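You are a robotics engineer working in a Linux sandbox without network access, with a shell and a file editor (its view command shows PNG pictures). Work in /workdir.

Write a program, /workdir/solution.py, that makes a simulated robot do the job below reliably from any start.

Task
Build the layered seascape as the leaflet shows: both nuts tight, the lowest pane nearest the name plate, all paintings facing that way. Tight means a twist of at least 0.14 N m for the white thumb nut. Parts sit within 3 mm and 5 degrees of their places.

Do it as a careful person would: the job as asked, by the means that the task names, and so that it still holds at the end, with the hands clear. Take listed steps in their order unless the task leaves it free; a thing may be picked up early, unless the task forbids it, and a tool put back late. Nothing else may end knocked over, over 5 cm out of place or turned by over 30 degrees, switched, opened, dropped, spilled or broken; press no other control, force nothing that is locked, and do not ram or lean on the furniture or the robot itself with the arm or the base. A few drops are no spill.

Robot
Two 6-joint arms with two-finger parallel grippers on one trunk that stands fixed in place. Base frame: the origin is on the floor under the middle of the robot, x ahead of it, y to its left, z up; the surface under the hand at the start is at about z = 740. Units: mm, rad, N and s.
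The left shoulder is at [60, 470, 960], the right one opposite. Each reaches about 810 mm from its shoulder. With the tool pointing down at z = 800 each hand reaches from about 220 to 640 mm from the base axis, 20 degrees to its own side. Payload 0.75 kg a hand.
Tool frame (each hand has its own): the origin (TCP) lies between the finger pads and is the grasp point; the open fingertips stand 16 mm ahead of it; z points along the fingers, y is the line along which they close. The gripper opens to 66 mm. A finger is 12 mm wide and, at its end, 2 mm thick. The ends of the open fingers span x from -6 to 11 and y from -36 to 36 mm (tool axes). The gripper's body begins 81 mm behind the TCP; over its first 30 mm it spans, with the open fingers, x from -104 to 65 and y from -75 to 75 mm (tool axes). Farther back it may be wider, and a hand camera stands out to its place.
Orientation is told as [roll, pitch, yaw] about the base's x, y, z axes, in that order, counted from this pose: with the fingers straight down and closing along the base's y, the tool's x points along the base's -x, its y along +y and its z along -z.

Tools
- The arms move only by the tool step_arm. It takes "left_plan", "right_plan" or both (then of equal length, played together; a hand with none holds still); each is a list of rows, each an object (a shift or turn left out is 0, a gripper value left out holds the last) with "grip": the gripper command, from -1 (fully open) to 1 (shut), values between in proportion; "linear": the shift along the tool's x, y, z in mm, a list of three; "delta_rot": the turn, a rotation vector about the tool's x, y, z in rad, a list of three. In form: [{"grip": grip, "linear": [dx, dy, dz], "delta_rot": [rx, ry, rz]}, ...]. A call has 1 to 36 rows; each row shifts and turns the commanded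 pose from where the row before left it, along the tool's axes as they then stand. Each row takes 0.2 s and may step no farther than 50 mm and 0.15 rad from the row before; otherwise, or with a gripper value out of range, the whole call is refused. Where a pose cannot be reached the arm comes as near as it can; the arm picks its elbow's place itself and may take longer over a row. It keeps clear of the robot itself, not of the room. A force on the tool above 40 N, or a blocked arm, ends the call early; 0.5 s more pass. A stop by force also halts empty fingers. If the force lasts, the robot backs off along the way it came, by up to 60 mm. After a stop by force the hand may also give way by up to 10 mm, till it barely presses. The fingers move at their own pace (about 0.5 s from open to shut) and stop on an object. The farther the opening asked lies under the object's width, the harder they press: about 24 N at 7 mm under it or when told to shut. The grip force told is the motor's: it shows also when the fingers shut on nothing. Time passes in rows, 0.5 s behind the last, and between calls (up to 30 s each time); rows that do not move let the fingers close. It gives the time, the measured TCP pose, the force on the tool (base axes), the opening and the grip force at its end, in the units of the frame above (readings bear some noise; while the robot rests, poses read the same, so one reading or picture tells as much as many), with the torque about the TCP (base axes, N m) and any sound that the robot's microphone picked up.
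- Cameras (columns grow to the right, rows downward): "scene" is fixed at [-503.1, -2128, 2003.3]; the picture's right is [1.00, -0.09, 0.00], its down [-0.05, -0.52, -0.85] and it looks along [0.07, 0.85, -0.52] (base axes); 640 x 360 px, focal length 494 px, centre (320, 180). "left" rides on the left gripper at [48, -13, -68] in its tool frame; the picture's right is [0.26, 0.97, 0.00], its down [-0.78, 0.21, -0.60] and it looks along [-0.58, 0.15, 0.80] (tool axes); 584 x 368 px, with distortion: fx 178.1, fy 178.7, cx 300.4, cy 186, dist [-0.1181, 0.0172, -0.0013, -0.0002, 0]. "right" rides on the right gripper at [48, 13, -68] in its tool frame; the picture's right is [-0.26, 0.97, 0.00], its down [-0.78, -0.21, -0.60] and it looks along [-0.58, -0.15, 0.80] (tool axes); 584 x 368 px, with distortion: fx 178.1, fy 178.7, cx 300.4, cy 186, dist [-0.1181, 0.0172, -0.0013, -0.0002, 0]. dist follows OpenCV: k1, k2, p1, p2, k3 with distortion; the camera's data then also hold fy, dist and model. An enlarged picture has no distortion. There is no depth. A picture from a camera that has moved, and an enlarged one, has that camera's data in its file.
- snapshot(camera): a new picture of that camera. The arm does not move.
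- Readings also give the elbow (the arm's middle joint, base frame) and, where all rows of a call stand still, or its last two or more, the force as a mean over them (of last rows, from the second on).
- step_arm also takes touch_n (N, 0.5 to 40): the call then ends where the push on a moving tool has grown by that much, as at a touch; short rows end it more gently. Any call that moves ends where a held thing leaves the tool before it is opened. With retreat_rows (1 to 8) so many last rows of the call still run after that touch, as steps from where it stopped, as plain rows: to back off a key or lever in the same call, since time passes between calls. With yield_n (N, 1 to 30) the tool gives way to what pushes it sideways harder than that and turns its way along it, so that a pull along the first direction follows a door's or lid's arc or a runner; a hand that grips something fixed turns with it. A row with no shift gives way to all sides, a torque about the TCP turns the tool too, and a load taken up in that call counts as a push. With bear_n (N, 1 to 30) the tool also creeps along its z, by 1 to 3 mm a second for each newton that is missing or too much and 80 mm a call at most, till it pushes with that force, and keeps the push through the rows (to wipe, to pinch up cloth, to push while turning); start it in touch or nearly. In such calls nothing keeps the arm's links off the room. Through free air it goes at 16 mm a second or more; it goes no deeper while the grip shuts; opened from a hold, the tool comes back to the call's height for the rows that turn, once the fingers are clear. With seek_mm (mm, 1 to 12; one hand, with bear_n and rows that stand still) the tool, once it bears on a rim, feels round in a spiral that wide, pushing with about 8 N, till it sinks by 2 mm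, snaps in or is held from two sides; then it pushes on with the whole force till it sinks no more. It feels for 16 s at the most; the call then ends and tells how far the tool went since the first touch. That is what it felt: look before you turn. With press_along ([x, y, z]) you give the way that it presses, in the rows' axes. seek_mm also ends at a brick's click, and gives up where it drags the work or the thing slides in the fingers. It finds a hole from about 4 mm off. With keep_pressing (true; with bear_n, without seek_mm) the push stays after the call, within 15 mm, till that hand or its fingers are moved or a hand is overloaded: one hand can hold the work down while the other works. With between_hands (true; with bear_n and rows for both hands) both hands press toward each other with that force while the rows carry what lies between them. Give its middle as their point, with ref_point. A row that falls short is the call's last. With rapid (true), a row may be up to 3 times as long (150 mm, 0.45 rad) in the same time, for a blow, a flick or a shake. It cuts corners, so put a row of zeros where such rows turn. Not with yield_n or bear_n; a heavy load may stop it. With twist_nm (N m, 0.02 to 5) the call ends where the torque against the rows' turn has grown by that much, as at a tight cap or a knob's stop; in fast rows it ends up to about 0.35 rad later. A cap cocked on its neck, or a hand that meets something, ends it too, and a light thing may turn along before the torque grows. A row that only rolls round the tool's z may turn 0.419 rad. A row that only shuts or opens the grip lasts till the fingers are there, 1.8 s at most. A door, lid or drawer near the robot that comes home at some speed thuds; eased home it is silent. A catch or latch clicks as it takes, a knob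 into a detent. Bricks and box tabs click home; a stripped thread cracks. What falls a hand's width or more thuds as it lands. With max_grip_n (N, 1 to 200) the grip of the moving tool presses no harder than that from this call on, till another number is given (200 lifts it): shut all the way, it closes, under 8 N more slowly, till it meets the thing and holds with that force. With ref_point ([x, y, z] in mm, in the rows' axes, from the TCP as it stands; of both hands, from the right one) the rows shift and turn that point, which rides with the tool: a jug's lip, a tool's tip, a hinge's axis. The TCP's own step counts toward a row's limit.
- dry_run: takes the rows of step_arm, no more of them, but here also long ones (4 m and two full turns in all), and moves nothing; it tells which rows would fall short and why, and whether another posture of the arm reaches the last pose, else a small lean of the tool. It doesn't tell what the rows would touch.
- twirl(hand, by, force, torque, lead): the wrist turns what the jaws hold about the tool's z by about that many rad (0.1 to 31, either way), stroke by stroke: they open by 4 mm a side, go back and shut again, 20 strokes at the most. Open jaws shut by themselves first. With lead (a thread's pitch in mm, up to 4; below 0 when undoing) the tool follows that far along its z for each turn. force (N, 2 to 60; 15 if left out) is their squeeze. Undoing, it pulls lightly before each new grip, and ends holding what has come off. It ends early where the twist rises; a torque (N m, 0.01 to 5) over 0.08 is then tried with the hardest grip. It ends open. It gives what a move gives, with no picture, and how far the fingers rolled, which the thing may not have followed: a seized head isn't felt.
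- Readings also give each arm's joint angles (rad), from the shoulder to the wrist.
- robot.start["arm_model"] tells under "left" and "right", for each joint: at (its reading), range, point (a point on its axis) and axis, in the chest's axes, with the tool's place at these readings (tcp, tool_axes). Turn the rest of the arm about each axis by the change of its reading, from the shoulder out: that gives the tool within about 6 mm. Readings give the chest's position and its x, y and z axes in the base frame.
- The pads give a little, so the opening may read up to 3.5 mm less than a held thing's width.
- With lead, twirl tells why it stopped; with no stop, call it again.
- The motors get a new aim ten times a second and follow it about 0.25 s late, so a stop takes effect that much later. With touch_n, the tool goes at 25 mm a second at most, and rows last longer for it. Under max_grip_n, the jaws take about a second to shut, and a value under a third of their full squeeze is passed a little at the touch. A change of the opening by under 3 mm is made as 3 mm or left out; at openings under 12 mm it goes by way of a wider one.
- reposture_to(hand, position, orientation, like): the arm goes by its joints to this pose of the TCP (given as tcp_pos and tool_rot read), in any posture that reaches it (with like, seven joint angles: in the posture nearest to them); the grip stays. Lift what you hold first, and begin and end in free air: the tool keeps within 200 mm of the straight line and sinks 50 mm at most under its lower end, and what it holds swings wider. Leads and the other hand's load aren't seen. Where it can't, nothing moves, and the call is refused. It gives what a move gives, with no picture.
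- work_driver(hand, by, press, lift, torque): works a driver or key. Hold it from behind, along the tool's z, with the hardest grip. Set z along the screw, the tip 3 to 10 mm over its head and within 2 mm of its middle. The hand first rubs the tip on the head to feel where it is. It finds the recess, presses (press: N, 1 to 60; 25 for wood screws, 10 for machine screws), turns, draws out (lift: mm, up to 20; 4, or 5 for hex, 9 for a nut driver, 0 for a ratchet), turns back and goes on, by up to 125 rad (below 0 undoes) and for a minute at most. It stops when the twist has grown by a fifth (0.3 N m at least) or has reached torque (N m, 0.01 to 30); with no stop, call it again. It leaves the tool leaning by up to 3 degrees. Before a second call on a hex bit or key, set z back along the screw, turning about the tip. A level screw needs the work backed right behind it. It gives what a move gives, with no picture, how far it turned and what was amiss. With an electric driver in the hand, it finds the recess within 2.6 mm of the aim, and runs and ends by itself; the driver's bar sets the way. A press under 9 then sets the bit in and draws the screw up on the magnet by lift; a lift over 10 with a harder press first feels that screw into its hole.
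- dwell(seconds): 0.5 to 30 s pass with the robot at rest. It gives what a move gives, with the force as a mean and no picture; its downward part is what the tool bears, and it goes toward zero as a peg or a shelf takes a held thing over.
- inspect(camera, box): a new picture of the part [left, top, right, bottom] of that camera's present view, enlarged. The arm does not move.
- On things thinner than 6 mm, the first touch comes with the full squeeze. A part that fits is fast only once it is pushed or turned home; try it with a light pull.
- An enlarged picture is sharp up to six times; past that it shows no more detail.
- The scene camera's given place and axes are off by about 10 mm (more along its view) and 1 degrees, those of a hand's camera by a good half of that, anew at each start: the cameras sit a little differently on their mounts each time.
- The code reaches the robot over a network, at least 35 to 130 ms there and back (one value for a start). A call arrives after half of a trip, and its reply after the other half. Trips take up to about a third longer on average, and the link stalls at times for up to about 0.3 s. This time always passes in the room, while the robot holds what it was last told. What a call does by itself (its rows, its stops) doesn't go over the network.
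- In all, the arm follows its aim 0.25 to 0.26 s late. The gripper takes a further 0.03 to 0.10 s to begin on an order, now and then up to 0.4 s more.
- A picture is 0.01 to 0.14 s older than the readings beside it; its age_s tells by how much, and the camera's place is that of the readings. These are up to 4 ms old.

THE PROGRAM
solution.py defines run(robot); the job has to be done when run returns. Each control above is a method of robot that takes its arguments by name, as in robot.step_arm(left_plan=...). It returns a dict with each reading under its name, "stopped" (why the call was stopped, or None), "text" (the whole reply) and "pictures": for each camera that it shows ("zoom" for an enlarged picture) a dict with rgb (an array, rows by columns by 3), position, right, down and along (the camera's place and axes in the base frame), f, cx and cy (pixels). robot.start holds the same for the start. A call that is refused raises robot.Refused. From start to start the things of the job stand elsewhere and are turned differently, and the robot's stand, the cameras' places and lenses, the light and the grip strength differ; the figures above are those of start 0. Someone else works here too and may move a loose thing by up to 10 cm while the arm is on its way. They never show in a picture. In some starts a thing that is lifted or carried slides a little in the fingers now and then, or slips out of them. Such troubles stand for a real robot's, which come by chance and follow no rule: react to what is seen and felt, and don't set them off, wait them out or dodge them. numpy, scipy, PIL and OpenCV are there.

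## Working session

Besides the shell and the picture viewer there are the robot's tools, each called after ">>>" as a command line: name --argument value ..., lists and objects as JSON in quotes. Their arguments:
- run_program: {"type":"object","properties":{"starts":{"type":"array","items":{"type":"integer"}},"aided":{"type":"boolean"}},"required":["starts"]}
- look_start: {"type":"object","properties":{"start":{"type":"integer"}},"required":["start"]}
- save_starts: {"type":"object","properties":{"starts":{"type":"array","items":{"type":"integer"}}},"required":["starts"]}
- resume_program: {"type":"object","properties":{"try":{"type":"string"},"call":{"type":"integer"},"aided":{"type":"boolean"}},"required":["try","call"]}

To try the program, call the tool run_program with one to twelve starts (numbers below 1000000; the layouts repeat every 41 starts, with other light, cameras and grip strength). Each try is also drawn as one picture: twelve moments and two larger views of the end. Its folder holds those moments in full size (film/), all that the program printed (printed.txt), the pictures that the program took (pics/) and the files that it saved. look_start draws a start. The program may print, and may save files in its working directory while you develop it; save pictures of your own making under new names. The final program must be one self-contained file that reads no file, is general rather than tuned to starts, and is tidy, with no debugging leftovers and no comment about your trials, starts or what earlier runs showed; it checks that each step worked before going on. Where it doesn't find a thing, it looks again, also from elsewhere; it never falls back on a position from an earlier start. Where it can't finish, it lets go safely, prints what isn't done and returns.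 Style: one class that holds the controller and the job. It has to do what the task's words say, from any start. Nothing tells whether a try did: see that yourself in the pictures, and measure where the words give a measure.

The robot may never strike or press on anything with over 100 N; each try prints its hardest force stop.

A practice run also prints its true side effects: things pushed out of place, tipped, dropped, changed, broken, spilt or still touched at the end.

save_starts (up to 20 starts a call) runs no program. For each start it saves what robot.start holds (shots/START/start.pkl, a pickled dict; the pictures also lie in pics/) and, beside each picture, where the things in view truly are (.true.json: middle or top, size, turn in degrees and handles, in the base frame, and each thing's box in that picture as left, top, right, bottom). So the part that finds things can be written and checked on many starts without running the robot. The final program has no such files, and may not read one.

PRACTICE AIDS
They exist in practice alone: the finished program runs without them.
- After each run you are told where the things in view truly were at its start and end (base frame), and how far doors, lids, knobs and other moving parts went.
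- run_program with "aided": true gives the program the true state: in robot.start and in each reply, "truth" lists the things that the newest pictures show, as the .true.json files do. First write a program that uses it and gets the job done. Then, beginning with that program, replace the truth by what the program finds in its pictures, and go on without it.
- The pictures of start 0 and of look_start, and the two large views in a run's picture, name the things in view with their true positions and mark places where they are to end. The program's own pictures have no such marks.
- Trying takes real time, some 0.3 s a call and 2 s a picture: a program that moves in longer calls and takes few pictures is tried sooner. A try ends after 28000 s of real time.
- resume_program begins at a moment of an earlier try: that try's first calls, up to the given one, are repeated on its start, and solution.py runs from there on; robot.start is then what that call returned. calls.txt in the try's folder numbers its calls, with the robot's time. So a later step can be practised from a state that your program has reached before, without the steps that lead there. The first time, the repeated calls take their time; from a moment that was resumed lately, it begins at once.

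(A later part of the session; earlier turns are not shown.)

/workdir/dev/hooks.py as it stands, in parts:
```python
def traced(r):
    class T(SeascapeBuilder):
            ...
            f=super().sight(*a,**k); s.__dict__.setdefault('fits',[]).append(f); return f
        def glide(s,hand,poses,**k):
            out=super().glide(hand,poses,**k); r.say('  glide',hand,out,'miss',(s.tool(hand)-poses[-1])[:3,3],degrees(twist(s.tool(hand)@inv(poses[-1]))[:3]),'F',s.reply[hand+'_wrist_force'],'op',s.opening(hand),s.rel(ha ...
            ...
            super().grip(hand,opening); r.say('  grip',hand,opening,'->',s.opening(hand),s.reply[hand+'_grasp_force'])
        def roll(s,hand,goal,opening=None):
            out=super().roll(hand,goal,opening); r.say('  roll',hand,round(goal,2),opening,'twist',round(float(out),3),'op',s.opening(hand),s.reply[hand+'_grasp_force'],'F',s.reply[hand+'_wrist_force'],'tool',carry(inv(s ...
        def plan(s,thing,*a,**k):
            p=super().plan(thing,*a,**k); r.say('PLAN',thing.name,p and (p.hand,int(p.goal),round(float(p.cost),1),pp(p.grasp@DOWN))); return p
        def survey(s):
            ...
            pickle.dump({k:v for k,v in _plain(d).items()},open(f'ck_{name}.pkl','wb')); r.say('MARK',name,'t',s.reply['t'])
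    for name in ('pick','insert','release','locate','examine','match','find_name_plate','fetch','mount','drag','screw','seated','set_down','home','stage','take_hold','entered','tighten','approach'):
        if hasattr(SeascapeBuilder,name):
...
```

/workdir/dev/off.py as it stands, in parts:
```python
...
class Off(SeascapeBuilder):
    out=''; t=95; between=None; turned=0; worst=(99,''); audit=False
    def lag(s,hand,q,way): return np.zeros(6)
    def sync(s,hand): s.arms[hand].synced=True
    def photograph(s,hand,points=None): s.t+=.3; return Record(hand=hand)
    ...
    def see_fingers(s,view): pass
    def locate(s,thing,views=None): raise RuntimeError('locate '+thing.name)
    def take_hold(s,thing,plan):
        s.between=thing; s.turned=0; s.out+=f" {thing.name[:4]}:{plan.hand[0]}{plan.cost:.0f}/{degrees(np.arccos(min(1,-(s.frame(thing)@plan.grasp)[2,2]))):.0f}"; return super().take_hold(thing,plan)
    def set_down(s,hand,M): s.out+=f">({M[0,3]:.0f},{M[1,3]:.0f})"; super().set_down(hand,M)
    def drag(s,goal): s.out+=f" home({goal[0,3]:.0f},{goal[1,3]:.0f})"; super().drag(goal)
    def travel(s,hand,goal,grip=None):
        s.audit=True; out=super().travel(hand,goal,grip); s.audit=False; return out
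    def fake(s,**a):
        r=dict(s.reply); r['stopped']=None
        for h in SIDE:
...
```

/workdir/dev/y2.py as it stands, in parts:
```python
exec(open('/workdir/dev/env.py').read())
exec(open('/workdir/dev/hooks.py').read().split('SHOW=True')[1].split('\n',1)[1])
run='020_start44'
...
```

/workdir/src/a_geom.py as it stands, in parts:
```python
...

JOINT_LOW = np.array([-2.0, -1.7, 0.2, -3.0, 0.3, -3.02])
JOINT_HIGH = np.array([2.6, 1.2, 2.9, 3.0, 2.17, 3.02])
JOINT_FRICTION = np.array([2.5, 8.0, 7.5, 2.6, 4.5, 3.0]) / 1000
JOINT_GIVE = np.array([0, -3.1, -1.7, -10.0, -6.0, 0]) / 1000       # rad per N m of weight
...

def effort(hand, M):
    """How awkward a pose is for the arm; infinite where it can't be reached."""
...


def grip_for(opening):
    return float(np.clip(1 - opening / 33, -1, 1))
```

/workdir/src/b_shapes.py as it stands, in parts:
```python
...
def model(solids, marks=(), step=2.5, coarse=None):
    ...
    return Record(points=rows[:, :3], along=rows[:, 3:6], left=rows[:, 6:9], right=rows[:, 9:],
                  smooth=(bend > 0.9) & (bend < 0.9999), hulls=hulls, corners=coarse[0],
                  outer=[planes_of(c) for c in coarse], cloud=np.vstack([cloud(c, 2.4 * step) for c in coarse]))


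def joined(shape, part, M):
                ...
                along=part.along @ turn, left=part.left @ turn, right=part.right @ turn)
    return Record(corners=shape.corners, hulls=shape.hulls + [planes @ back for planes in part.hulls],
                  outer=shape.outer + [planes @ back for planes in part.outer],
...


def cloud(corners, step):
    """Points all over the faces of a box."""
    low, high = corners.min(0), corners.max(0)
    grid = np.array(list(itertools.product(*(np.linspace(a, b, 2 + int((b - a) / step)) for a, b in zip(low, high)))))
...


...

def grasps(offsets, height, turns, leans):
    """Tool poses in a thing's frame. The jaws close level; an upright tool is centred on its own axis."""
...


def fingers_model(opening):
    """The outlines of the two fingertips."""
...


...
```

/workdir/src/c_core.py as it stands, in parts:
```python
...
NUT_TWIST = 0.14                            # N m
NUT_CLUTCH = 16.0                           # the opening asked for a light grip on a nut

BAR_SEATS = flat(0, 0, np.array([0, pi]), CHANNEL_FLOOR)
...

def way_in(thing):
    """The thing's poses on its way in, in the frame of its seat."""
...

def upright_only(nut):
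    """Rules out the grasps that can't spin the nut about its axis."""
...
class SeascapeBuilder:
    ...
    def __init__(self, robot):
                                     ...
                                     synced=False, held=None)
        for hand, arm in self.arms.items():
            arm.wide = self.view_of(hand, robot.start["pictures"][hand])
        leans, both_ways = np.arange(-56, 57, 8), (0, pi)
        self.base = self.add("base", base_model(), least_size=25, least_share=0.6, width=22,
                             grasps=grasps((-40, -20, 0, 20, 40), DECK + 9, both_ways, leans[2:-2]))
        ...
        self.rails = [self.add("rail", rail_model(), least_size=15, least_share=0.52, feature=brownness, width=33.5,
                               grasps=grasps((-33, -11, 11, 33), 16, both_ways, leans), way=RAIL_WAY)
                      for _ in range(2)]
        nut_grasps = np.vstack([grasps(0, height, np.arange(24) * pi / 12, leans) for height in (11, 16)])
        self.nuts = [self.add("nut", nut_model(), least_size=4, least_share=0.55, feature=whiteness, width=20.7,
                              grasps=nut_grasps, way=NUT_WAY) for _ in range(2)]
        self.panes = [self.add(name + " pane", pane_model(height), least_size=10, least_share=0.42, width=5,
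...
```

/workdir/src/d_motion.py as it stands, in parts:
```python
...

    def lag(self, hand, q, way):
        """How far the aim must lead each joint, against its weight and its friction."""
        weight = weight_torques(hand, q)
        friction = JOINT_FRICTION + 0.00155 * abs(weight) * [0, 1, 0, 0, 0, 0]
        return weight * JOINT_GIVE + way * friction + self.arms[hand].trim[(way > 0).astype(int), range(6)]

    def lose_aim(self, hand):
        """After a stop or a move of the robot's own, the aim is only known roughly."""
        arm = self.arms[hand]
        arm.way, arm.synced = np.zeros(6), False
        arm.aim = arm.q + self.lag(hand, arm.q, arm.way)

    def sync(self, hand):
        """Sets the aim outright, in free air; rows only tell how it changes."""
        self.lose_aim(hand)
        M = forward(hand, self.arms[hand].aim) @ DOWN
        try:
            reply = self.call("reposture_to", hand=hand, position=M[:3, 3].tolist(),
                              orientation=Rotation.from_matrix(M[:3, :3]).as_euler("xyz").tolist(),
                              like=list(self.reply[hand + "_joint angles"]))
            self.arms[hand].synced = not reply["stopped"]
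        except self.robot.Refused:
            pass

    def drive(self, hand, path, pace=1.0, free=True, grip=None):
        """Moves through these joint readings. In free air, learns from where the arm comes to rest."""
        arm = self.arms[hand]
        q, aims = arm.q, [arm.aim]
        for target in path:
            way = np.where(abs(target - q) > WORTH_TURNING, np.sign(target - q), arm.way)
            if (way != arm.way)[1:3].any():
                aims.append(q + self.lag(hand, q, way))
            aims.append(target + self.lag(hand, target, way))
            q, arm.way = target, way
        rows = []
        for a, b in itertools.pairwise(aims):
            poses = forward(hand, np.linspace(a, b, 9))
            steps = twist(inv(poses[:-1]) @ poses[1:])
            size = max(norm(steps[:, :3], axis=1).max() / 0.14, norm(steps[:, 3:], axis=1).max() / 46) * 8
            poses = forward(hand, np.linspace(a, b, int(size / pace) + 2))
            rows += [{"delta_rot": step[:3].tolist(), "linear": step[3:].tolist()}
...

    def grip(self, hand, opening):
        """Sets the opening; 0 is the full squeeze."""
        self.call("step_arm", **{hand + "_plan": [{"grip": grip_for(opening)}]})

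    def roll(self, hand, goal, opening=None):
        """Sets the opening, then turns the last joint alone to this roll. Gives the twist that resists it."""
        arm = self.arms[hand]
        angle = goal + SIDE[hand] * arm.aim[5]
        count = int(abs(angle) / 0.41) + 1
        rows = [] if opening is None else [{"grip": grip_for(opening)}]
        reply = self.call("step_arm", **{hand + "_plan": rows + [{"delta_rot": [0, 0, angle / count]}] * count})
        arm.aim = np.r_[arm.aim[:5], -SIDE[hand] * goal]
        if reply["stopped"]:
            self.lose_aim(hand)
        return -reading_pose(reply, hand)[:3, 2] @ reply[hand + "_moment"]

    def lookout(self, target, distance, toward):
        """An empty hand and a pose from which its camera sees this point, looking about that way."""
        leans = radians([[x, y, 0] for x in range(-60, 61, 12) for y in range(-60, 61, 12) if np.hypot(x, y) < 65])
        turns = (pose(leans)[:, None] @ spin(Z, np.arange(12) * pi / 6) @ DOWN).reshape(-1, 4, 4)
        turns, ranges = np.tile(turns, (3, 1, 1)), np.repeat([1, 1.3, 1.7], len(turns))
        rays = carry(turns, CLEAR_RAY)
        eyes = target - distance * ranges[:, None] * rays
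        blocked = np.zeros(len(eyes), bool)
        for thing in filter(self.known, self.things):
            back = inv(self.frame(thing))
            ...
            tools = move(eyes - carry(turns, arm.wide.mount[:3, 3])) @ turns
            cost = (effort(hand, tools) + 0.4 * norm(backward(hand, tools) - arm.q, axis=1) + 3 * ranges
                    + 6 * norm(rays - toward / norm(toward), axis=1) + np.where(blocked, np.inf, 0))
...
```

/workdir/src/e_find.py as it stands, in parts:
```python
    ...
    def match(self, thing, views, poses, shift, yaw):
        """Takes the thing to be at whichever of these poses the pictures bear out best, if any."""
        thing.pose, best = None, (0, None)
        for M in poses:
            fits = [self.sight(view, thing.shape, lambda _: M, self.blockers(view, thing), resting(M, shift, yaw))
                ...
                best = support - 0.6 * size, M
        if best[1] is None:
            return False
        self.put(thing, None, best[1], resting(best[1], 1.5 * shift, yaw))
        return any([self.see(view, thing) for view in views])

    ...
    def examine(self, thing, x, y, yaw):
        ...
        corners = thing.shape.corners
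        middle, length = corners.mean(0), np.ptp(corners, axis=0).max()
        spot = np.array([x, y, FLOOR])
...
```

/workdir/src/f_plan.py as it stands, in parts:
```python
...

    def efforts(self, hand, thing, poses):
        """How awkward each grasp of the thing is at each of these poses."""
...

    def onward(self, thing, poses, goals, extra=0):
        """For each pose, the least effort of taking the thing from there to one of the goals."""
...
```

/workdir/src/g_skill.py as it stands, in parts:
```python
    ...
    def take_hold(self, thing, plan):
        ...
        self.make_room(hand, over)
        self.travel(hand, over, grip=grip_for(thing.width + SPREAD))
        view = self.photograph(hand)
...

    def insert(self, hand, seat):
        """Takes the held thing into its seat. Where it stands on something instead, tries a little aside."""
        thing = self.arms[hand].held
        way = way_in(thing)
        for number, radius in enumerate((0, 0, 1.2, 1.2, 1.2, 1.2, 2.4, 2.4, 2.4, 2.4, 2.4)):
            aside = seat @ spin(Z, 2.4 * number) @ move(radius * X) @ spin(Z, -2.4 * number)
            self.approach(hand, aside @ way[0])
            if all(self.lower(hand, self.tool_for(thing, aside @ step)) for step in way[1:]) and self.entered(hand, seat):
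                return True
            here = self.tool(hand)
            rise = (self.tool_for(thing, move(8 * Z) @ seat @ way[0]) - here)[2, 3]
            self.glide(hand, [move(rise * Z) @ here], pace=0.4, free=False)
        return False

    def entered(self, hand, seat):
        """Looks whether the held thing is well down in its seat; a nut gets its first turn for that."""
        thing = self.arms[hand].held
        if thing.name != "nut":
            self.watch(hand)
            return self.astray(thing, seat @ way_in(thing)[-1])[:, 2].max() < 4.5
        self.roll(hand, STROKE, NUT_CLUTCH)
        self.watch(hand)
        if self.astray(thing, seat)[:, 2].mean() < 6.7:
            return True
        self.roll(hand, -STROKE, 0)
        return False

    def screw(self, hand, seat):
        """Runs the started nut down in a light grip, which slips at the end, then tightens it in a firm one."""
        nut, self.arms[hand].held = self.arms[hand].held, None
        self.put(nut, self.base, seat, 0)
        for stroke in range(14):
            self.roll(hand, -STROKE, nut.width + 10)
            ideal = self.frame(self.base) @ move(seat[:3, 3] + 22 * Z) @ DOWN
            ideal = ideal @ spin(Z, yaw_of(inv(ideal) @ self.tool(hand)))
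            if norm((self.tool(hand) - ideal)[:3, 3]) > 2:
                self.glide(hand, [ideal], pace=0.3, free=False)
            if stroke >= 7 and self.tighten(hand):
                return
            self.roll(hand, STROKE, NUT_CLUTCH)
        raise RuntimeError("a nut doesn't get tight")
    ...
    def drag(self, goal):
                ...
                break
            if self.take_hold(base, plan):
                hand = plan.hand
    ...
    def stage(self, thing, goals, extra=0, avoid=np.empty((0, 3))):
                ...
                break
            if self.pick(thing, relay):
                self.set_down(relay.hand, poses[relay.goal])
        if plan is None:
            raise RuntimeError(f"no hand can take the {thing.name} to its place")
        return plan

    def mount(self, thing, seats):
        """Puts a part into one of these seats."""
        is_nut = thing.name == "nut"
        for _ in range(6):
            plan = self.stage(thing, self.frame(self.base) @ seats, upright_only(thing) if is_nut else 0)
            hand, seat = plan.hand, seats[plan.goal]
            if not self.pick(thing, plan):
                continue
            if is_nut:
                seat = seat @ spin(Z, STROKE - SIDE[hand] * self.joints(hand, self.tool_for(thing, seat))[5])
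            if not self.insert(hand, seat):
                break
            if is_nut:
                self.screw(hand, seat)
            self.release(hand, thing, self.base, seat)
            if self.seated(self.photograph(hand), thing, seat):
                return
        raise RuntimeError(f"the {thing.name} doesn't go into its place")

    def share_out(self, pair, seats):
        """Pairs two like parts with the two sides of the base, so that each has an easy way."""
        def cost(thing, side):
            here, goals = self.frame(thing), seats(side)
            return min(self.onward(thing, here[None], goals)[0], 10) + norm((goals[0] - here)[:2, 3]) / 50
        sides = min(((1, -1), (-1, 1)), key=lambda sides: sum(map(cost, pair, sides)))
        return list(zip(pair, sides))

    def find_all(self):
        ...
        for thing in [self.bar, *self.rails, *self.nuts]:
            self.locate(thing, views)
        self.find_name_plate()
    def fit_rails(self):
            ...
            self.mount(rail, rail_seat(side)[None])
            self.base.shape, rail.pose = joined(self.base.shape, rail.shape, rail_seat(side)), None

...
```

```bash
cd /workdir && cat > /tmp/ed.py <<'EOF'
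def sub(f,a,b,n=1):
    f='/workdir/'+f; s=open(f).read(); assert s.count(a)>=1,(f,a); open(f,'w').write(s.replace(a,b) if n==0 else s.replace(a,b,n))
def between(f,a,b,new):
    f='/workdir/'+f; s=open(f).read(); i=s.index(a); j=s.index(b,i) if b else len(s); open(f,'w').write(s[:i]+new+s[j:])
EOF
python3 - <<'EOF'
exec(open('/tmp/ed.py').read())
A,Bs,C,D,E,F,G=('src/'+n+'.py' for n in 'a_geom b_shapes c_core d_motion e_find f_plan g_skill'.split())
between(A,'def effort(hand, M):','def grip_for','''def rows_between(hand, a, b, pace=1.0):
    """Rows of step_arm that take the aim from one set of joint angles to another."""
    poses = forward(hand, np.linspace(a, b, 9))
    steps = twist(inv(poses[:-1]) @ poses[1:])
    size = max(norm(steps[:, :3], axis=1).max() / 0.14, norm(steps[:, 3:], axis=1).max() / 46) * 8
    poses = forward(hand, np.linspace(a, b, int(size / pace) + 2))
    return [{"delta_rot": step[:3].tolist(), "linear": step[3:].tolist()}
            for step in twist(inv(poses[:-1]) @ poses[1:])]


''')
sub(A,'''JOINT_LOW = np.array([-2.0, -1.7, 0.2, -3.0, 0.3, -3.02])
JOINT_HIGH = np.array([2.6, 1.2, 2.9, 3.0, 2.17, 3.02])
''','''AIM_LOW = np.array([-3.04, -1.8, 0.25, -3.04, 0.05, -3.04])
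AIM_HIGH = np.array([3.04, 1.215, 3.09, 3.04, 2.19, 3.04])
JOINT_LOW = np.array([-2.0, -1.7, 0.2, -3.0, 0.3, -3.0])            # what plans keep to
JOINT_HIGH = np.array([2.6, 1.19, 2.9, 3.0, 2.16, 3.0])
''')
sub(Bs,'''hulls=hulls, corners=coarse[0],
''','''hulls=hulls,
                  corners=coarse[0], middle=(coarse[0].min(0) + coarse[0].max(0)) / 2,
''')
between(Bs,'    return Record(corners=shape.corners, hulls','\n\ndef cloud','''    more = {name: np.concatenate([getattr(shape, name), values]) for name, values in rows.items()}
    for name in ("hulls", "outer"):
        more[name] = getattr(shape, name) + [planes @ back for planes in getattr(part, name)]
    return Record(**{**vars(shape), **more})
''')
between(C,'def way_in(thing):','def upright_only','''def ways_in(thing):
    """The thing's poses on its way in, in the frame of its seat: one way for each corner that may lead."""
    steps = np.array([np.multiply(thing.way, (y, x, x, y, 1)) for x in (1, -1) for y in (1, -1)], float)
    turns = pose(radians(steps[..., :3]) * [1, 1, 0])
    return move(steps[..., 2:] - carry(turns, thing.shape.corners)[..., 2:].min(-2) * Z) @ turns


''')
sub(C,'''NUT_CLUTCH = 16.0                           # the opening asked for a light grip on a nut
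''','')
sub(C,'''            for hand, arm in self.arms.items():
                if arm.held is not None and not self.holding(hand, arm.held):
                    raise LookupError(f"the {arm.held.name} has left the fingers")
''','')
between(D,'    def lag(self','    def glide(','''    def lag(self, hand, q, way):
        """How far the aim must lead each joint, against its weight and its friction."""
        weight, trim = weight_torques(hand, q), self.arms[hand].trim
        friction = JOINT_FRICTION + 0.00155 * abs(weight) * [0, 1, 0, 0, 0, 0]
        return weight * JOINT_GIVE + way * friction + (trim[0] * (1 - way) + trim[1] * (1 + way)) / 2

    def aim_for(self, hand, q, way):
        return np.clip(q + self.lag(hand, q, way), AIM_LOW, AIM_HIGH)

    def sync(self, hand):
        """Sets the aim outright, in free air; rows only tell how it changes."""
        arm = self.arms[hand]
        aim = self.aim_for(hand, arm.q, 0)
        M = forward(hand, aim) @ DOWN
        try:
            reply = self.call("reposture_to", hand=hand, position=M[:3, 3].tolist(),
                              orientation=Rotation.from_matrix(M[:3, :3]).as_euler("xyz").tolist(),
                              like=list(self.reply[hand + "_joint angles"]))
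        except self.robot.Refused:
            return
        arm.aim, arm.way, arm.synced = aim, np.zeros(6), not reply["stopped"]

    def play(self, hand, rows, aim, **options):
        """Plays rows that end at this aim. False after a stop, which leaves the aim where the arm is."""
        arm = self.arms[hand]
        arm.aim = aim
        for first in range(0, len(rows), 36):
            stopped = self.call("step_arm", **{hand + "_plan": rows[first:first + 36]}, **options)["stopped"]
            if stopped:
                arm.aim, arm.way, arm.synced = arm.q, np.zeros(6), False
            if arm.held is not None and not self.holding(hand, arm.held):
                raise LookupError(f"the {arm.held.name} has left the fingers")
            if stopped:
                return False
        return True

    def drive(self, hand, path, pace=1.0, free=True, grip=None):
        """Moves through these joint readings. In free air, learns from where the arm comes to rest."""
        arm = self.arms[hand]
        q, aims = arm.q, [arm.aim]
        for target in path:
            way = np.where(abs(target - q) > WORTH_TURNING, np.sign(target - q), arm.way)
            if (way != arm.way)[1:3].any():
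                aims.append(self.aim_for(hand, q, way))
            aims.append(self.aim_for(hand, target, way))
            q, arm.way = target, way
        rows = [row for a, b in itertools.pairwise(aims) for row in rows_between(hand, a, b, pace)]
        if grip is not None:
            rows[0]["grip"] = grip
        arrived = self.play(hand, rows + [{}], aims[-1])
        if arrived and free:
            arm.trim += np.where([arm.way <= 0, arm.way > 0], 0.3, 0.1) * np.clip(q - arm.q, -0.02, 0.02)
        return arrived

''')
between(D,'    def grip(self','    def lookout(','''    def grip(self, hand, opening):
        """Sets the opening; 0 is the full squeeze."""
        self.play(hand, [{"grip": grip_for(opening)}], self.arms[hand].aim)

    def roll(self, hand, goal, opening=None, **options):
        """Turns the last joint alone to this roll. Before a new opening, the other joints are set at rest."""
        arm = self.arms[hand]
        aim, rows = arm.aim, []
        if opening is not None:
            aim, arm.way = self.aim_for(hand, arm.q, 0), np.zeros(6)
            rows = rows_between(hand, arm.aim, aim) + [{"grip": grip_for(opening)}]
        angle = goal + SIDE[hand] * aim[5]
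        count = int(abs(angle) / 0.41) + 1
        rows += [{"delta_rot": [0, 0, angle / count]}] * count
        return self.play(hand, rows, np.r_[aim[:5], -SIDE[hand] * goal], **options)

    def twist_felt(self, hand):
        """The torque against a clockwise roll."""
        return -reading_pose(self.reply, hand)[:3, 2] @ self.reply[hand + "_moment"]

    def wound_back(self, hand, M):
        """The turn about the upright that leaves a tool at M a full stroke to roll."""
        return spin(Z, STROKE - SIDE[hand] * self.joints(hand, M)[5])

''')
sub(D,'(effort(hand, tools) + 0.4','(self.effort(hand, tools) + 0.4')
between(F,'    def efforts(','    def onward(','''    def effort(self, hand, M):
        """How awkward a pose is for the arm; infinite where it can't be reached."""
        q, length = backward(hand, M) - self.state[self.arms[hand].block[ZEROS]], stretch(hand, M)
        spare = np.minimum(q - JOINT_LOW, JOINT_HIGH - q).min(-1)
        cost = (np.maximum(length - 560, 0) / 20) ** 2 + (np.maximum(0.3 - spare, 0) / 0.17) ** 2
        return np.where((length < REACH) & (spare > 0) & (M[..., 0, 3] > 215), cost, np.inf)

    def efforts(self, hand, thing, poses):
        """How awkward each grasp of the thing is at each of these poses."""
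        tools = poses[:, None] @ thing.grasps
        tilt = np.arccos(np.clip(-tools[..., 2, 2], -1, 1))
        pinch = carry(thing.grasps, PINCH)
        cost = (np.maximum(self.effort(hand, tools), self.effort(hand, move(HOVER * Z) @ tools)) + (tilt / 0.8) ** 2
                + 20 * abs(tools[..., 2, 1]) - 0.5 * tools[..., 2, 0]
                + (norm(pinch[:, :2], axis=1) / 30) ** 2 + (pinch[:, 2] - pinch[:, 2].min()) / 3)
        return np.where(tilt < 1.05, cost, np.inf)

    def plan(self, thing, goals, extra=0, skip=()):
        """The best hand, grasp, opening and goal to take the thing to one of these poses in one go, if any.

        Where there is no room, the fingers open less, and at last may wedge a thing aside by a hair.
        """
        start = self.frame(thing)
        hands = list(SIDE)
        cost = np.array([self.efforts(hand, thing, start[None]) + self.efforts(hand, thing, goals) + extra
                         for hand in hands])
        here, there = self.obstacles(*skip), self.obstacles(thing, *skip)
        lifts = move(np.outer([0, 15, HOVER], Z))
        openings, best = {}, None
        for k in np.argsort(cost, axis=None)[:6000]:
            side, goal, grasp = np.unravel_index(k, cost.shape)
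            if cost.flat[k] >= (np.inf if best is None else best.cost):
                break
            G = thing.grasps[grasp]
            if grasp not in openings:
                openings[grasp] = min(
                    (cramp(self.clearance(lifts @ start @ G, thing.width + spread, here).min()), -spread)
                    for spread in (SPREAD, SPREAD / 2))
            total, opening = cost.flat[k] + openings[grasp][0], thing.width - openings[grasp][1]
            if total < (np.inf if best is None else best.cost):
                total += cramp(self.clearance(move(10 * Z) @ lifts @ goals[goal] @ G, thing.width + SPREAD, there).min())
            if total < (np.inf if best is None else best.cost):
                best = Record(hand=hands[side], grasp=G, opening=opening, goal=goal, cost=total)
        return best

''')
sub(F,'''        Where there is no room, the fingers open less, and at last may wedge a thing aside by a hair.
        """''','''        Where room is short, the fingers open less.
        """''')
sub(C,'def upright_only','''def cramp(gap):
    """The cost of so little room round a hand."""
    return 0.6 * max(7 - gap, 0) + 5 * max(2 - gap, 0) if gap > -2 else np.inf


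def upright_only''')
sub(C,'''grasps=grasps((-33, -11, 11, 33), 16, both_ways, leans), way=RAIL_WAY)''','''grasps=grasps((-55, -33, -11, 11, 33, 55), (16, 23), both_ways, leans), way=RAIL_WAY)''')
sub(C,'''        nut_grasps = np.vstack([grasps(0, height, np.arange(24) * pi / 12, leans) for height in (11, 16)])
''','')
sub(C,'grasps=nut_grasps,','grasps=grasps(0, (11, 16), np.arange(24) * pi / 12, leans),')
between(Bs,'def grasps(','def fingers_model','''def grasps(offsets, heights, turns, leans):
    """Tool poses in a thing's frame. The jaws close level; an upright tool is centred on its own axis."""
    offset, height, turn, lean = (a.ravel() for a in np.meshgrid(offsets, heights, turns, radians(leans)))
    pinch = PINCH - np.outer(lean == 0, PINCH * X)
    return move(np.outer(offset, X) + np.outer(height, Z)) @ spin(Z, turn) @ spin(Y, lean) @ DOWN @ move(-pinch)


''')
# finding
sub(E,'middle, length = corners.mean(0), np','middle, length = thing.shape.middle, np')
sub(E,'''        thing.pose, best = None, (0, None)
''','''        former, thing.pose, best = thing.pose, None, (0, None)
''')
sub(E,'''        if best[1] is None:
            return False
''','''        if best[1] is None:
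            thing.pose = former
            return False
''')
between(E,'    def locate(',None,'''    def search(self, thing, views):
        """Finds a thing that lies on the table: in these pictures, or else in new ones of all the table."""
        for _ in range(3):
            thing.pose = None
            if thing is self.base:
                if self.find_base(views):
                    return self.find_name_plate()
            elif views and any(self.examine(thing, *spot) for spot in self.spots(thing, views)):
                return
            views = self.survey()
        raise RuntimeError(f"the {thing.name} can't be found")

    def locate(self, thing):
        """Looks from several sides at the place where a thing is missed, and then searches for it."""
        last = self.frame(thing)
        views = []
        for way in (X, Y, -Y, -X):
            view = self.view_from(carry(last, thing.shape.middle), 250, way - 2.5 * Z)
            if view is None:
                continue
            views.append(view)
            if thing.carrier is None:
                if self.match(thing, views, [last], 6, 0.08):
                    return
            elif self.check(view, thing.carrier) and self.see(view, thing, ASKEW):
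                return
        if thing.name.endswith("pane"):
            raise RuntimeError(f"the {thing.name} can't be found")
        self.search(thing, views)
''')
sub(G,'self.locate(thing, views)','self.search(thing, views)')
sub(G,'self.travel(hand, over, grip=grip_for(thing.width + SPREAD))','self.travel(hand, over, grip=grip_for(plan.opening))')
between(G,'    def insert(','    def drag(','''    def insert(self, hand, seat):
        """Takes the held thing into its seat. Where it stands on something instead, tries a little aside."""
        thing = self.arms[hand].held
        ways = ways_in(thing)
        tools = self.tool_for(thing, seat @ ways[:, 0])
        way = ways[np.argmin(np.minimum(self.effort(hand, tools), 50) + stretch(hand, tools) / 100 + 2 * tools[:, 2, 2])]
        for number, radius in enumerate((0, 0, 1.2, 1.2, 1.2, 1.2, 2.4, 2.4, 2.4, 2.4, 2.4)):
            aside = seat @ spin(Z, 2.4 * number) @ move(radius * X) @ spin(Z, -2.4 * number)
            self.approach(hand, aside @ way[0])
            for step in way[1:]:
                if not self.lower(hand, self.tool_for(thing, aside @ step)):
                    break
            if self.entered(hand, seat):
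                return True
            here = self.tool(hand)
            rise = (self.tool_for(thing, move(8 * Z) @ seat @ way[0]) - here)[2, 3]
            self.glide(hand, [move(rise * Z) @ here], pace=0.4, free=False)
        return False

    def entered(self, hand, seat):
        """Looks whether the held thing is well down in its seat; a nut gets its first turn for that."""
        thing = self.arms[hand].held
        if thing.name == "nut":
            self.roll(hand, STROKE)
        self.watch(hand)
        heights = self.astray(thing, seat)[:, 2]
        if thing.name != "nut":
            return heights.max() < 5.5
        if heights.mean() > 6.7:
            self.roll(hand, -STROKE)
        return heights.mean() <= 6.7

    def straddle(self, hand, nut):
        """Centres the open fingers round a nut on its stud, wound back for a stroke."""
        def goal():
            M = self.frame(self.base) @ move(nut.pose[:3, 3] + 20.5 * Z)
            return M @ self.wound_back(hand, M @ DOWN) @ DOWN @ move(-X)
        if not self.check(self.photograph(hand), self.base):
            self.let_go(hand, nut)
            self.locate(self.base)
            self.make_room(hand, goal())
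            self.travel(hand, move(HOVER * Z) @ goal(), grip=grip_for(nut.width + SPREAD))
            self.check(self.photograph(hand), self.base)
            self.glide(hand, [move(15 * Z) @ goal()], pace=0.4)
        for _ in range(2):
            if norm((self.tool(hand) - goal())[:3, 3]) > 1.8:
                self.glide(hand, [goal()], pace=0.3, free=False)

    def screw(self, hand, seat):
        """Runs the started nut down its stud, stroke by stroke, and tightens it."""
        nut, self.arms[hand].held = self.arms[hand].held, None
        self.put(nut, self.base, seat, 0)
        snug = False
        for _ in range(16):
            self.roll(hand, -STROKE, nut.width + 11)
            self.straddle(hand, nut)
            if snug and self.tighten(hand, nut):
                return
            snug = not self.roll(hand, STROKE, 0, twist_nm=0.1) or self.twist_felt(hand) > NUT_TWIST
        raise RuntimeError("a nut doesn't get tight")

    def tighten(self, hand, nut):
        """Turns the nut on by small steps, till it resists with well over the twist asked or the pads slip."""
        twists = []
        for step in range(1, 10):
            self.roll(hand, 0.06 * step - STROKE, 0 if step == 1 else None)
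            twists.append(self.twist_felt(hand))
            if step > 2 and np.median(twists) < 0.07 or step > 1 and np.mean(twists[-2:]) > 1.7 * NUT_TWIST:
                break
        return self.holding(hand, nut) and max(twists) > NUT_TWIST + 0.05 and np.median(twists) > 0.1

    def seated(self, view, thing, seat):
        """Looks whether the thing sits in its seat."""
        if not (self.check(view, self.base) and self.see(view, thing, ASKEW)):
            self.locate(thing)
        astray = self.astray(thing, seat)
        return norm(astray.mean(0)) < 2.2 and abs(astray).max() < 4

''')
between(G,'            if self.take_hold(base, plan):','    # -----','''            if not self.take_hold(base, plan):
                continue
            hand, start = plan.hand, base.pose
            grasp = inv(start) @ self.tool(hand)
            moved = move((step - start)[:3, 3]) @ start
            self.glide(hand, move(-3 * Z) @ np.array([moved, *line(moved, step)]) @ grasp, pace=0.3, free=False)
            M = self.tool(hand) @ inv(grasp)
            base.pose = flat(*M[:2, 3], yaw_of(M))
            self.let_go(hand, base)
            view = self.photograph(hand)
            if not self.match(base, [view], [start, *line(start, base.pose, 9)], 3, 0.04):
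                self.locate(base)
            self.see(view, self.bar, ASKEW)

''')
between(G,'    def mount(','    def share_out','''    def mount(self, thing, seats):
        """Puts a part into one of these seats; takes it anew if it slips from the fingers or sits badly."""
        is_nut = thing.name == "nut"
        for _ in range(6):
            plan = self.stage(thing, self.frame(self.base) @ seats, upright_only(thing) if is_nut else 0)
            hand, seat = plan.hand, seats[plan.goal]
            try:
                if not self.pick(thing, plan):
                    continue
                if is_nut:
                    seat = seat @ self.wound_back(hand, self.tool_for(thing, seat))
                if not self.insert(hand, seat):
                    break
            except LookupError:
                self.recover(thing)
                continue
            if is_nut:
                self.screw(hand, seat)
            self.release(hand, thing, self.base, seat)
            if self.seated(self.photograph(hand), thing, seat):
                return
            if is_nut:
                break
        raise RuntimeError(f"the {thing.name} doesn't go into its place")

''')
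sub(G,'''            if self.pick(thing, relay):
                self.set_down(relay.hand, poses[relay.goal])
''','''            try:
                if self.pick(thing, relay):
                    self.set_down(relay.hand, poses[relay.goal])
            except LookupError:
                self.recover(thing)
''')
sub(G,'''    def set_down(''','''    def recover(self, thing):
        """Finds a thing that has slipped out of the fingers."""
        hand, M = thing.carrier, self.frame(thing)
        self.release(hand, thing, None, flat(*M[:2, 3], yaw_of(M)))
        self.locate(thing)

    def set_down(''')
sub(G,'''            self.base.shape, rail.pose = joined(self.base.shape, rail.shape, rail_seat(side)), None
''','''            self.base.shape, rail.pose = joined(self.base.shape, rail.shape, rail_seat(side)), None
            self.base.least_share = rail.least_share
''')
sub('dev/hooks.py','''def roll(s,hand,goal,opening=None):
            out=super().roll(hand,goal,opening); r.say('  roll',hand,round(goal,2),opening,'twist',round(float(out),3),''','''def roll(s,hand,goal,opening=None,**k):
            out=super().roll(hand,goal,opening,**k); r.say('  roll',hand,round(goal,2),opening,'at',round(float(-SIDE[hand]*s.arms[hand].q[5]),2),'twist',round(float(s.twist_felt(hand)),3),''')
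sub('dev/hooks.py',"'entered','tighten','approach')","'entered','tighten','recover','search')")
sub('dev/hooks.py',"round(float(p.cost),1),","round(float(p.cost),1),p.opening,")
sub('dev/off.py',"return np.zeros(6)\n","return 0*q\n")
sub('dev/off.py',"def fake(s,**a):\n        r=dict(s.reply); r['stopped']=None","def match(s,*a): return True\n    def fake(s,**a):\n        r=dict(s.reply); r['stopped']=None")
sub('dev/off.py',"def locate(s,thing,views=None)","def locate(s,thing)")
EOF
export OMP_NUM_THREADS=1 OPENBLAS_NUM_THREADS=1; (python3 dev/off.py $(seq 0 2 39) > /tmp/o1 2>&1 & python3 dev/off.py $(seq 1 2 39) > /tmp/o2 2>&1; wait); cat /tmp/o1 /tmp/o2 | sort -n | sed 's/sand:.*hill/..hill/' | cut -c1-260
```

```text
0  ligh:l2/24 rail:l0/16 rail:r4/16>(355,-30) rail:r1/32 nut:r0/8>(355,-150) nut:l2/8>(355,170) home(427,15) base:l1/40 nut:r0/0 nut:l0/0 ..hill:r3/40 suns:l7/48 sim 640 cpu 9
1  ligh:l3/40 rail:l7/8 rail:r1/32 home(426,7) base:l2/40 nut:r0/0 nut:l0/0 ..hill:r4/40 suns:l4/40 sim 589 cpu 6
2  ligh:l0/16 rail:l0/8 rail:r0/24 nut:l1/32>(298,-138) FAIL no hand can take the nut to its place sim 204 cpu 5
3  ligh:l0/16 rail:l0/8 rail:r0/16 nut:r0/8>(297,-149) home(384,16) base:l0/24 nut:r0/0 nut:l1/0 ..hill:r0/24 suns:l0/24 sim 598 cpu 6
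4  ligh:l4/48 !reach347[0.8 0.2 2.1 1.5 0.2 1.5] rail:l0/16 rail:r1/32 home(423,13) base:l1/40 nut:r2/0 nut:l0/0 ..hill:r1/32 suns:l10/56 sim 586 cpu 5
5  ligh:l4/32 rail:l2/16 rail:r1/24 FAIL no hand can take the nut to its place sim 183 cpu 4
6  ligh:l1/32 rail:l0/8 rail:r1/24 home(416,24) base:l1/32 nut:r0/0 nut:l2/0 ..hill:r3/40 suns:l1/24 sim 565 cpu 5
7  ligh:l2/32 rail:l0/16 rail:r1/32 home(434,11) base:l1/32 nut:r0/0 nut:l1/0 ..hill:r3/40 suns:l3/40 sim 584 cpu 6
8  ligh:r1/24 rail:l7/24>(385,120) rail:l0/16 rail:r0/8 home(392,10) base:r0/24 nut:r2/0 nut:l2/0 ..hill:r0/24 suns:l1/24 sim 605 cpu 8
9  ligh:l-0/8 rail:l0/8 rail:l2/32 nut:l0/8>(303,272) nut:l1/8>(382,275) home(381,90) base:l-0/8 nut:l0/0 nut:l0/0 ..hill:r2/40 suns:l0/8 sim 580 cpu 7
10  ligh:l3/24 rail:l0/16 rail:r1/24 FAIL no hand can take the nut to its place sim 182 cpu 4
11  ligh:r1/24 rail:l0/16 rail:r0/8 home(385,12) base:r0/24 nut:r0/0 nut:l0/0 ..hill:r0/24 suns:l0/24 sim 568 cpu 5
12  ligh:l2/32 rail:l7/0 rail:r2/32 home(427,15) base:l1/40 nut:r1/0 nut:l1/0 ..hill:r3/40 suns:l7/48 sim 597 cpu 6
13  ligh:l2/32 rail:l0/16 rail:r0/24 nut:l2/32>(341,-129) nut:l3/8>(341,151) home(428,11) base:l2/40 nut:r0/0 nut:l0/0 ..hill:r1/32 suns:l4/40 sim 620 cpu 8
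14  ligh:l1/32 rail:l0/16 rail:r11/0>(343,-35) rail:r1/24 nut:l3/32>(343,-115) home(430,10) base:l1/32 nut:r0/0 nut:l0/0 ..hill:r2/32 suns:l4/40 sim 630 cpu 8
15  ligh:l2/32 rail:l0/16 rail:r1/32 home(422,15) base:l1/32 nut:r2/0 nut:l0/0 ..hill:r3/40 suns:l4/32 sim 574 cpu 4
16  ligh:r0/16 rail:l1/24 rail:r0/0 home(382,-0) base:r0/24 nut:r1/0 nut:l2/0 ..hill:r0/24 suns:l0/24 sim 577 cpu 6
17  ligh:l-0/8 rail:l0/24 rail:l3/40 nut:r3/24>(293,-232) home(391,40) base:l-0/8 nut:r0/0 nut:l4/0 ..hill:r1/32 suns:l0/16 sim 591 cpu 6
18  ligh:r1/24 rail:l6/8>(298,-38) rail:r8/48 rail:r2/0 home(399,10) base:l3/40 !reach420[0.9 0.6 1.8 1.5 0.2 1.5] nut:r1/0 nut:l2/0 ..hill:r0/24 suns:l1/32 sim 646 cpu 6
19  ligh:r1/24 rail:l0/16 rail:r0/8 FAIL no hand can take the nut to its place sim 191 cpu 4
20  ligh:l-0/8 rail:l0/8 rail:l0/16 nut:l0/8>(332,321) nut:l1/8>(492,321) home(364,106) base:l-0/8 nut:l0/0 nut:l0/0 ..hill:r2/40 suns:l0/0 sim 582 cpu 7
21  ligh:r0/24 rail:l0/16 rail:r0/16 home(372,-5) base:r0/24 nut:r0/0 nut:l2/0 ..hill:r0/16 suns:l0/24 sim 569 cpu 5
22  ligh:l0/24 rail:l0/8 rail:r0/16 home(390,12) base:l0/24 nut:r0/0 nut:l0/0 ..hill:r0/24 suns:l0/24 sim 572 cpu 5
23  ligh:l0/16 rail:l0/0 rail:r1/32 nut:l4/8>(303,187) home(392,34) base:l0/16 nut:r0/0 nut:l0/0 ..hill:r1/32 suns:l0/16 sim 598 cpu 7
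24  ligh:l8/40 rail:l0/24 rail:r9/16 nut:r3/8>(355,-150) home(455,0) base:l0/24 base:r0/24 nut:r0/0 nut:l0/0 ..hill:r3/40 suns:l7/48 sim 689 cpu 8
25  ligh:l1/24 rail:l0/8 rail:r0/16 nut:l1/16>(303,159) home(390,19) base:l0/24 nut:r0/0 nut:l0/0 ..hill:r1/24 suns:l0/24 sim 586 cpu 5
26  ligh:l2/32 rail:l0/24 rail:r1/24 home(424,20) base:l1/40 nut:r0/0 nut:l0/0 ..hill:r2/40 suns:l6/40 sim 584 cpu 5
27  ligh:r1/24 rail:l0/16 rail:r0/8 FAIL no hand can take the nut to its place sim 191 cpu 4
28  ligh:l-0/8 rail:l0/8 rail:l1/32 nut:l0/8>(259,221) home(370,51) base:l-0/8 nut:r2/0 nut:l0/0 ..hill:r1/32 suns:l0/8 sim 570 cpu 6
29  ligh:r1/24 rail:l0/16 rail:r0/8 nut:r1/16>(305,-160) home(392,10) base:r0/24 nut:r0/0 nut:l2/0 ..hill:r0/24 suns:l1/24 sim 591 cpu 7
30  ligh:r-0/16 rail:l0/8 rail:r0/0 nut:l0/16>(255,-40) nut:l3/24>(255,80) home(435,-20) nut:r0/0 nut:l0/0 ..hill:r1/24 suns:l3/40 sim 594 cpu 9
31  ligh:l0/16 rail:l0/8 rail:r6/48 nut:l1/8>(500,172) home(370,25) base:l0/16 nut:r0/0 nut:l0/0 ..hill:r0/24 suns:l0/16 sim 607 cpu 8
32  ligh:r1/32 rail:l3/32 rail:r0/16 nut:r1/24>(361,-176) home(429,10) base:r1/40 nut:r0/0 nut:l0/0 ..hill:r4/32 suns:l6/48 sim 598 cpu 7
33  ligh:r1/24 rail:l0/16 rail:r0/0 home(405,5) base:r0/24 nut:r0/0 nut:l2/0 ..hill:r1/24 suns:l1/32 sim 577 cpu 6
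34  ligh:l1/24 rail:l0/8 rail:r3/8 nut:r6/24>(301,-158) home(388,7) base:l0/24 nut:r0/0 nut:l1/0 ..hill:r0/24 suns:l1/24 sim 603 cpu 8
35  ligh:l6/24 rail:l0/16 rail:r1/8>(354,-46) rail:r1/24 nut:l1/8>(354,154) home(426,14) base:l2/40 nut:r2/0 nut:l0/0 ..hill:r2/32 suns:l7/48 sim 622 cpu 8
36  ligh:l2/24 rail:l0/16 rail:r8/32 home(422,12) base:l1/32 nut:r0/0 nut:l7/0 ..hill:r2/32 suns:l5/40 sim 577 cpu 6
37  ligh:r1/32 rail:l2/8 rail:r4/32 home(452,2) base:r1/32 nut:r0/0 nut:l0/0 ..hill:r2/40 suns:l6/48 sim 618 cpu 5
38  ligh:r1/16 rail:l0/16 rail:r0/0 FAIL no hand can take the nut to its place sim 179 cpu 3
39  ligh:l3/32 rail:l1/16>(356,84) rail:l0/16 rail:r6/24>(356,-196) rail:r4/0>(356,-36) rail:r1/24 nut:r2/16>(356,-156) FAIL no hand can take the nut to its place sim 282 cpu 12
```

```bash
cd /workdir && ls && wc -l src/*.py && cat mk.sh cfg.json
```

```text
cfg.json
dev
mk.sh
mont.py
pics
runs
shots
solution.py
src
start0
tab.py
  175 src/a_geom.py
  361 src/b_shapes.py
  296 src/c_core.py
  193 src/d_motion.py
  158 src/e_find.py
   78 src/f_plan.py
  304 src/g_skill.py
 1565 total
#!/bin/sh
cd /workdir; cat src/[a-y]_*.py dev/rec.py dev/hooks.py dev/$1.py > solution.py; python3 -c "import solution" && wc -l solution.py
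{"to":"sunset"}
```

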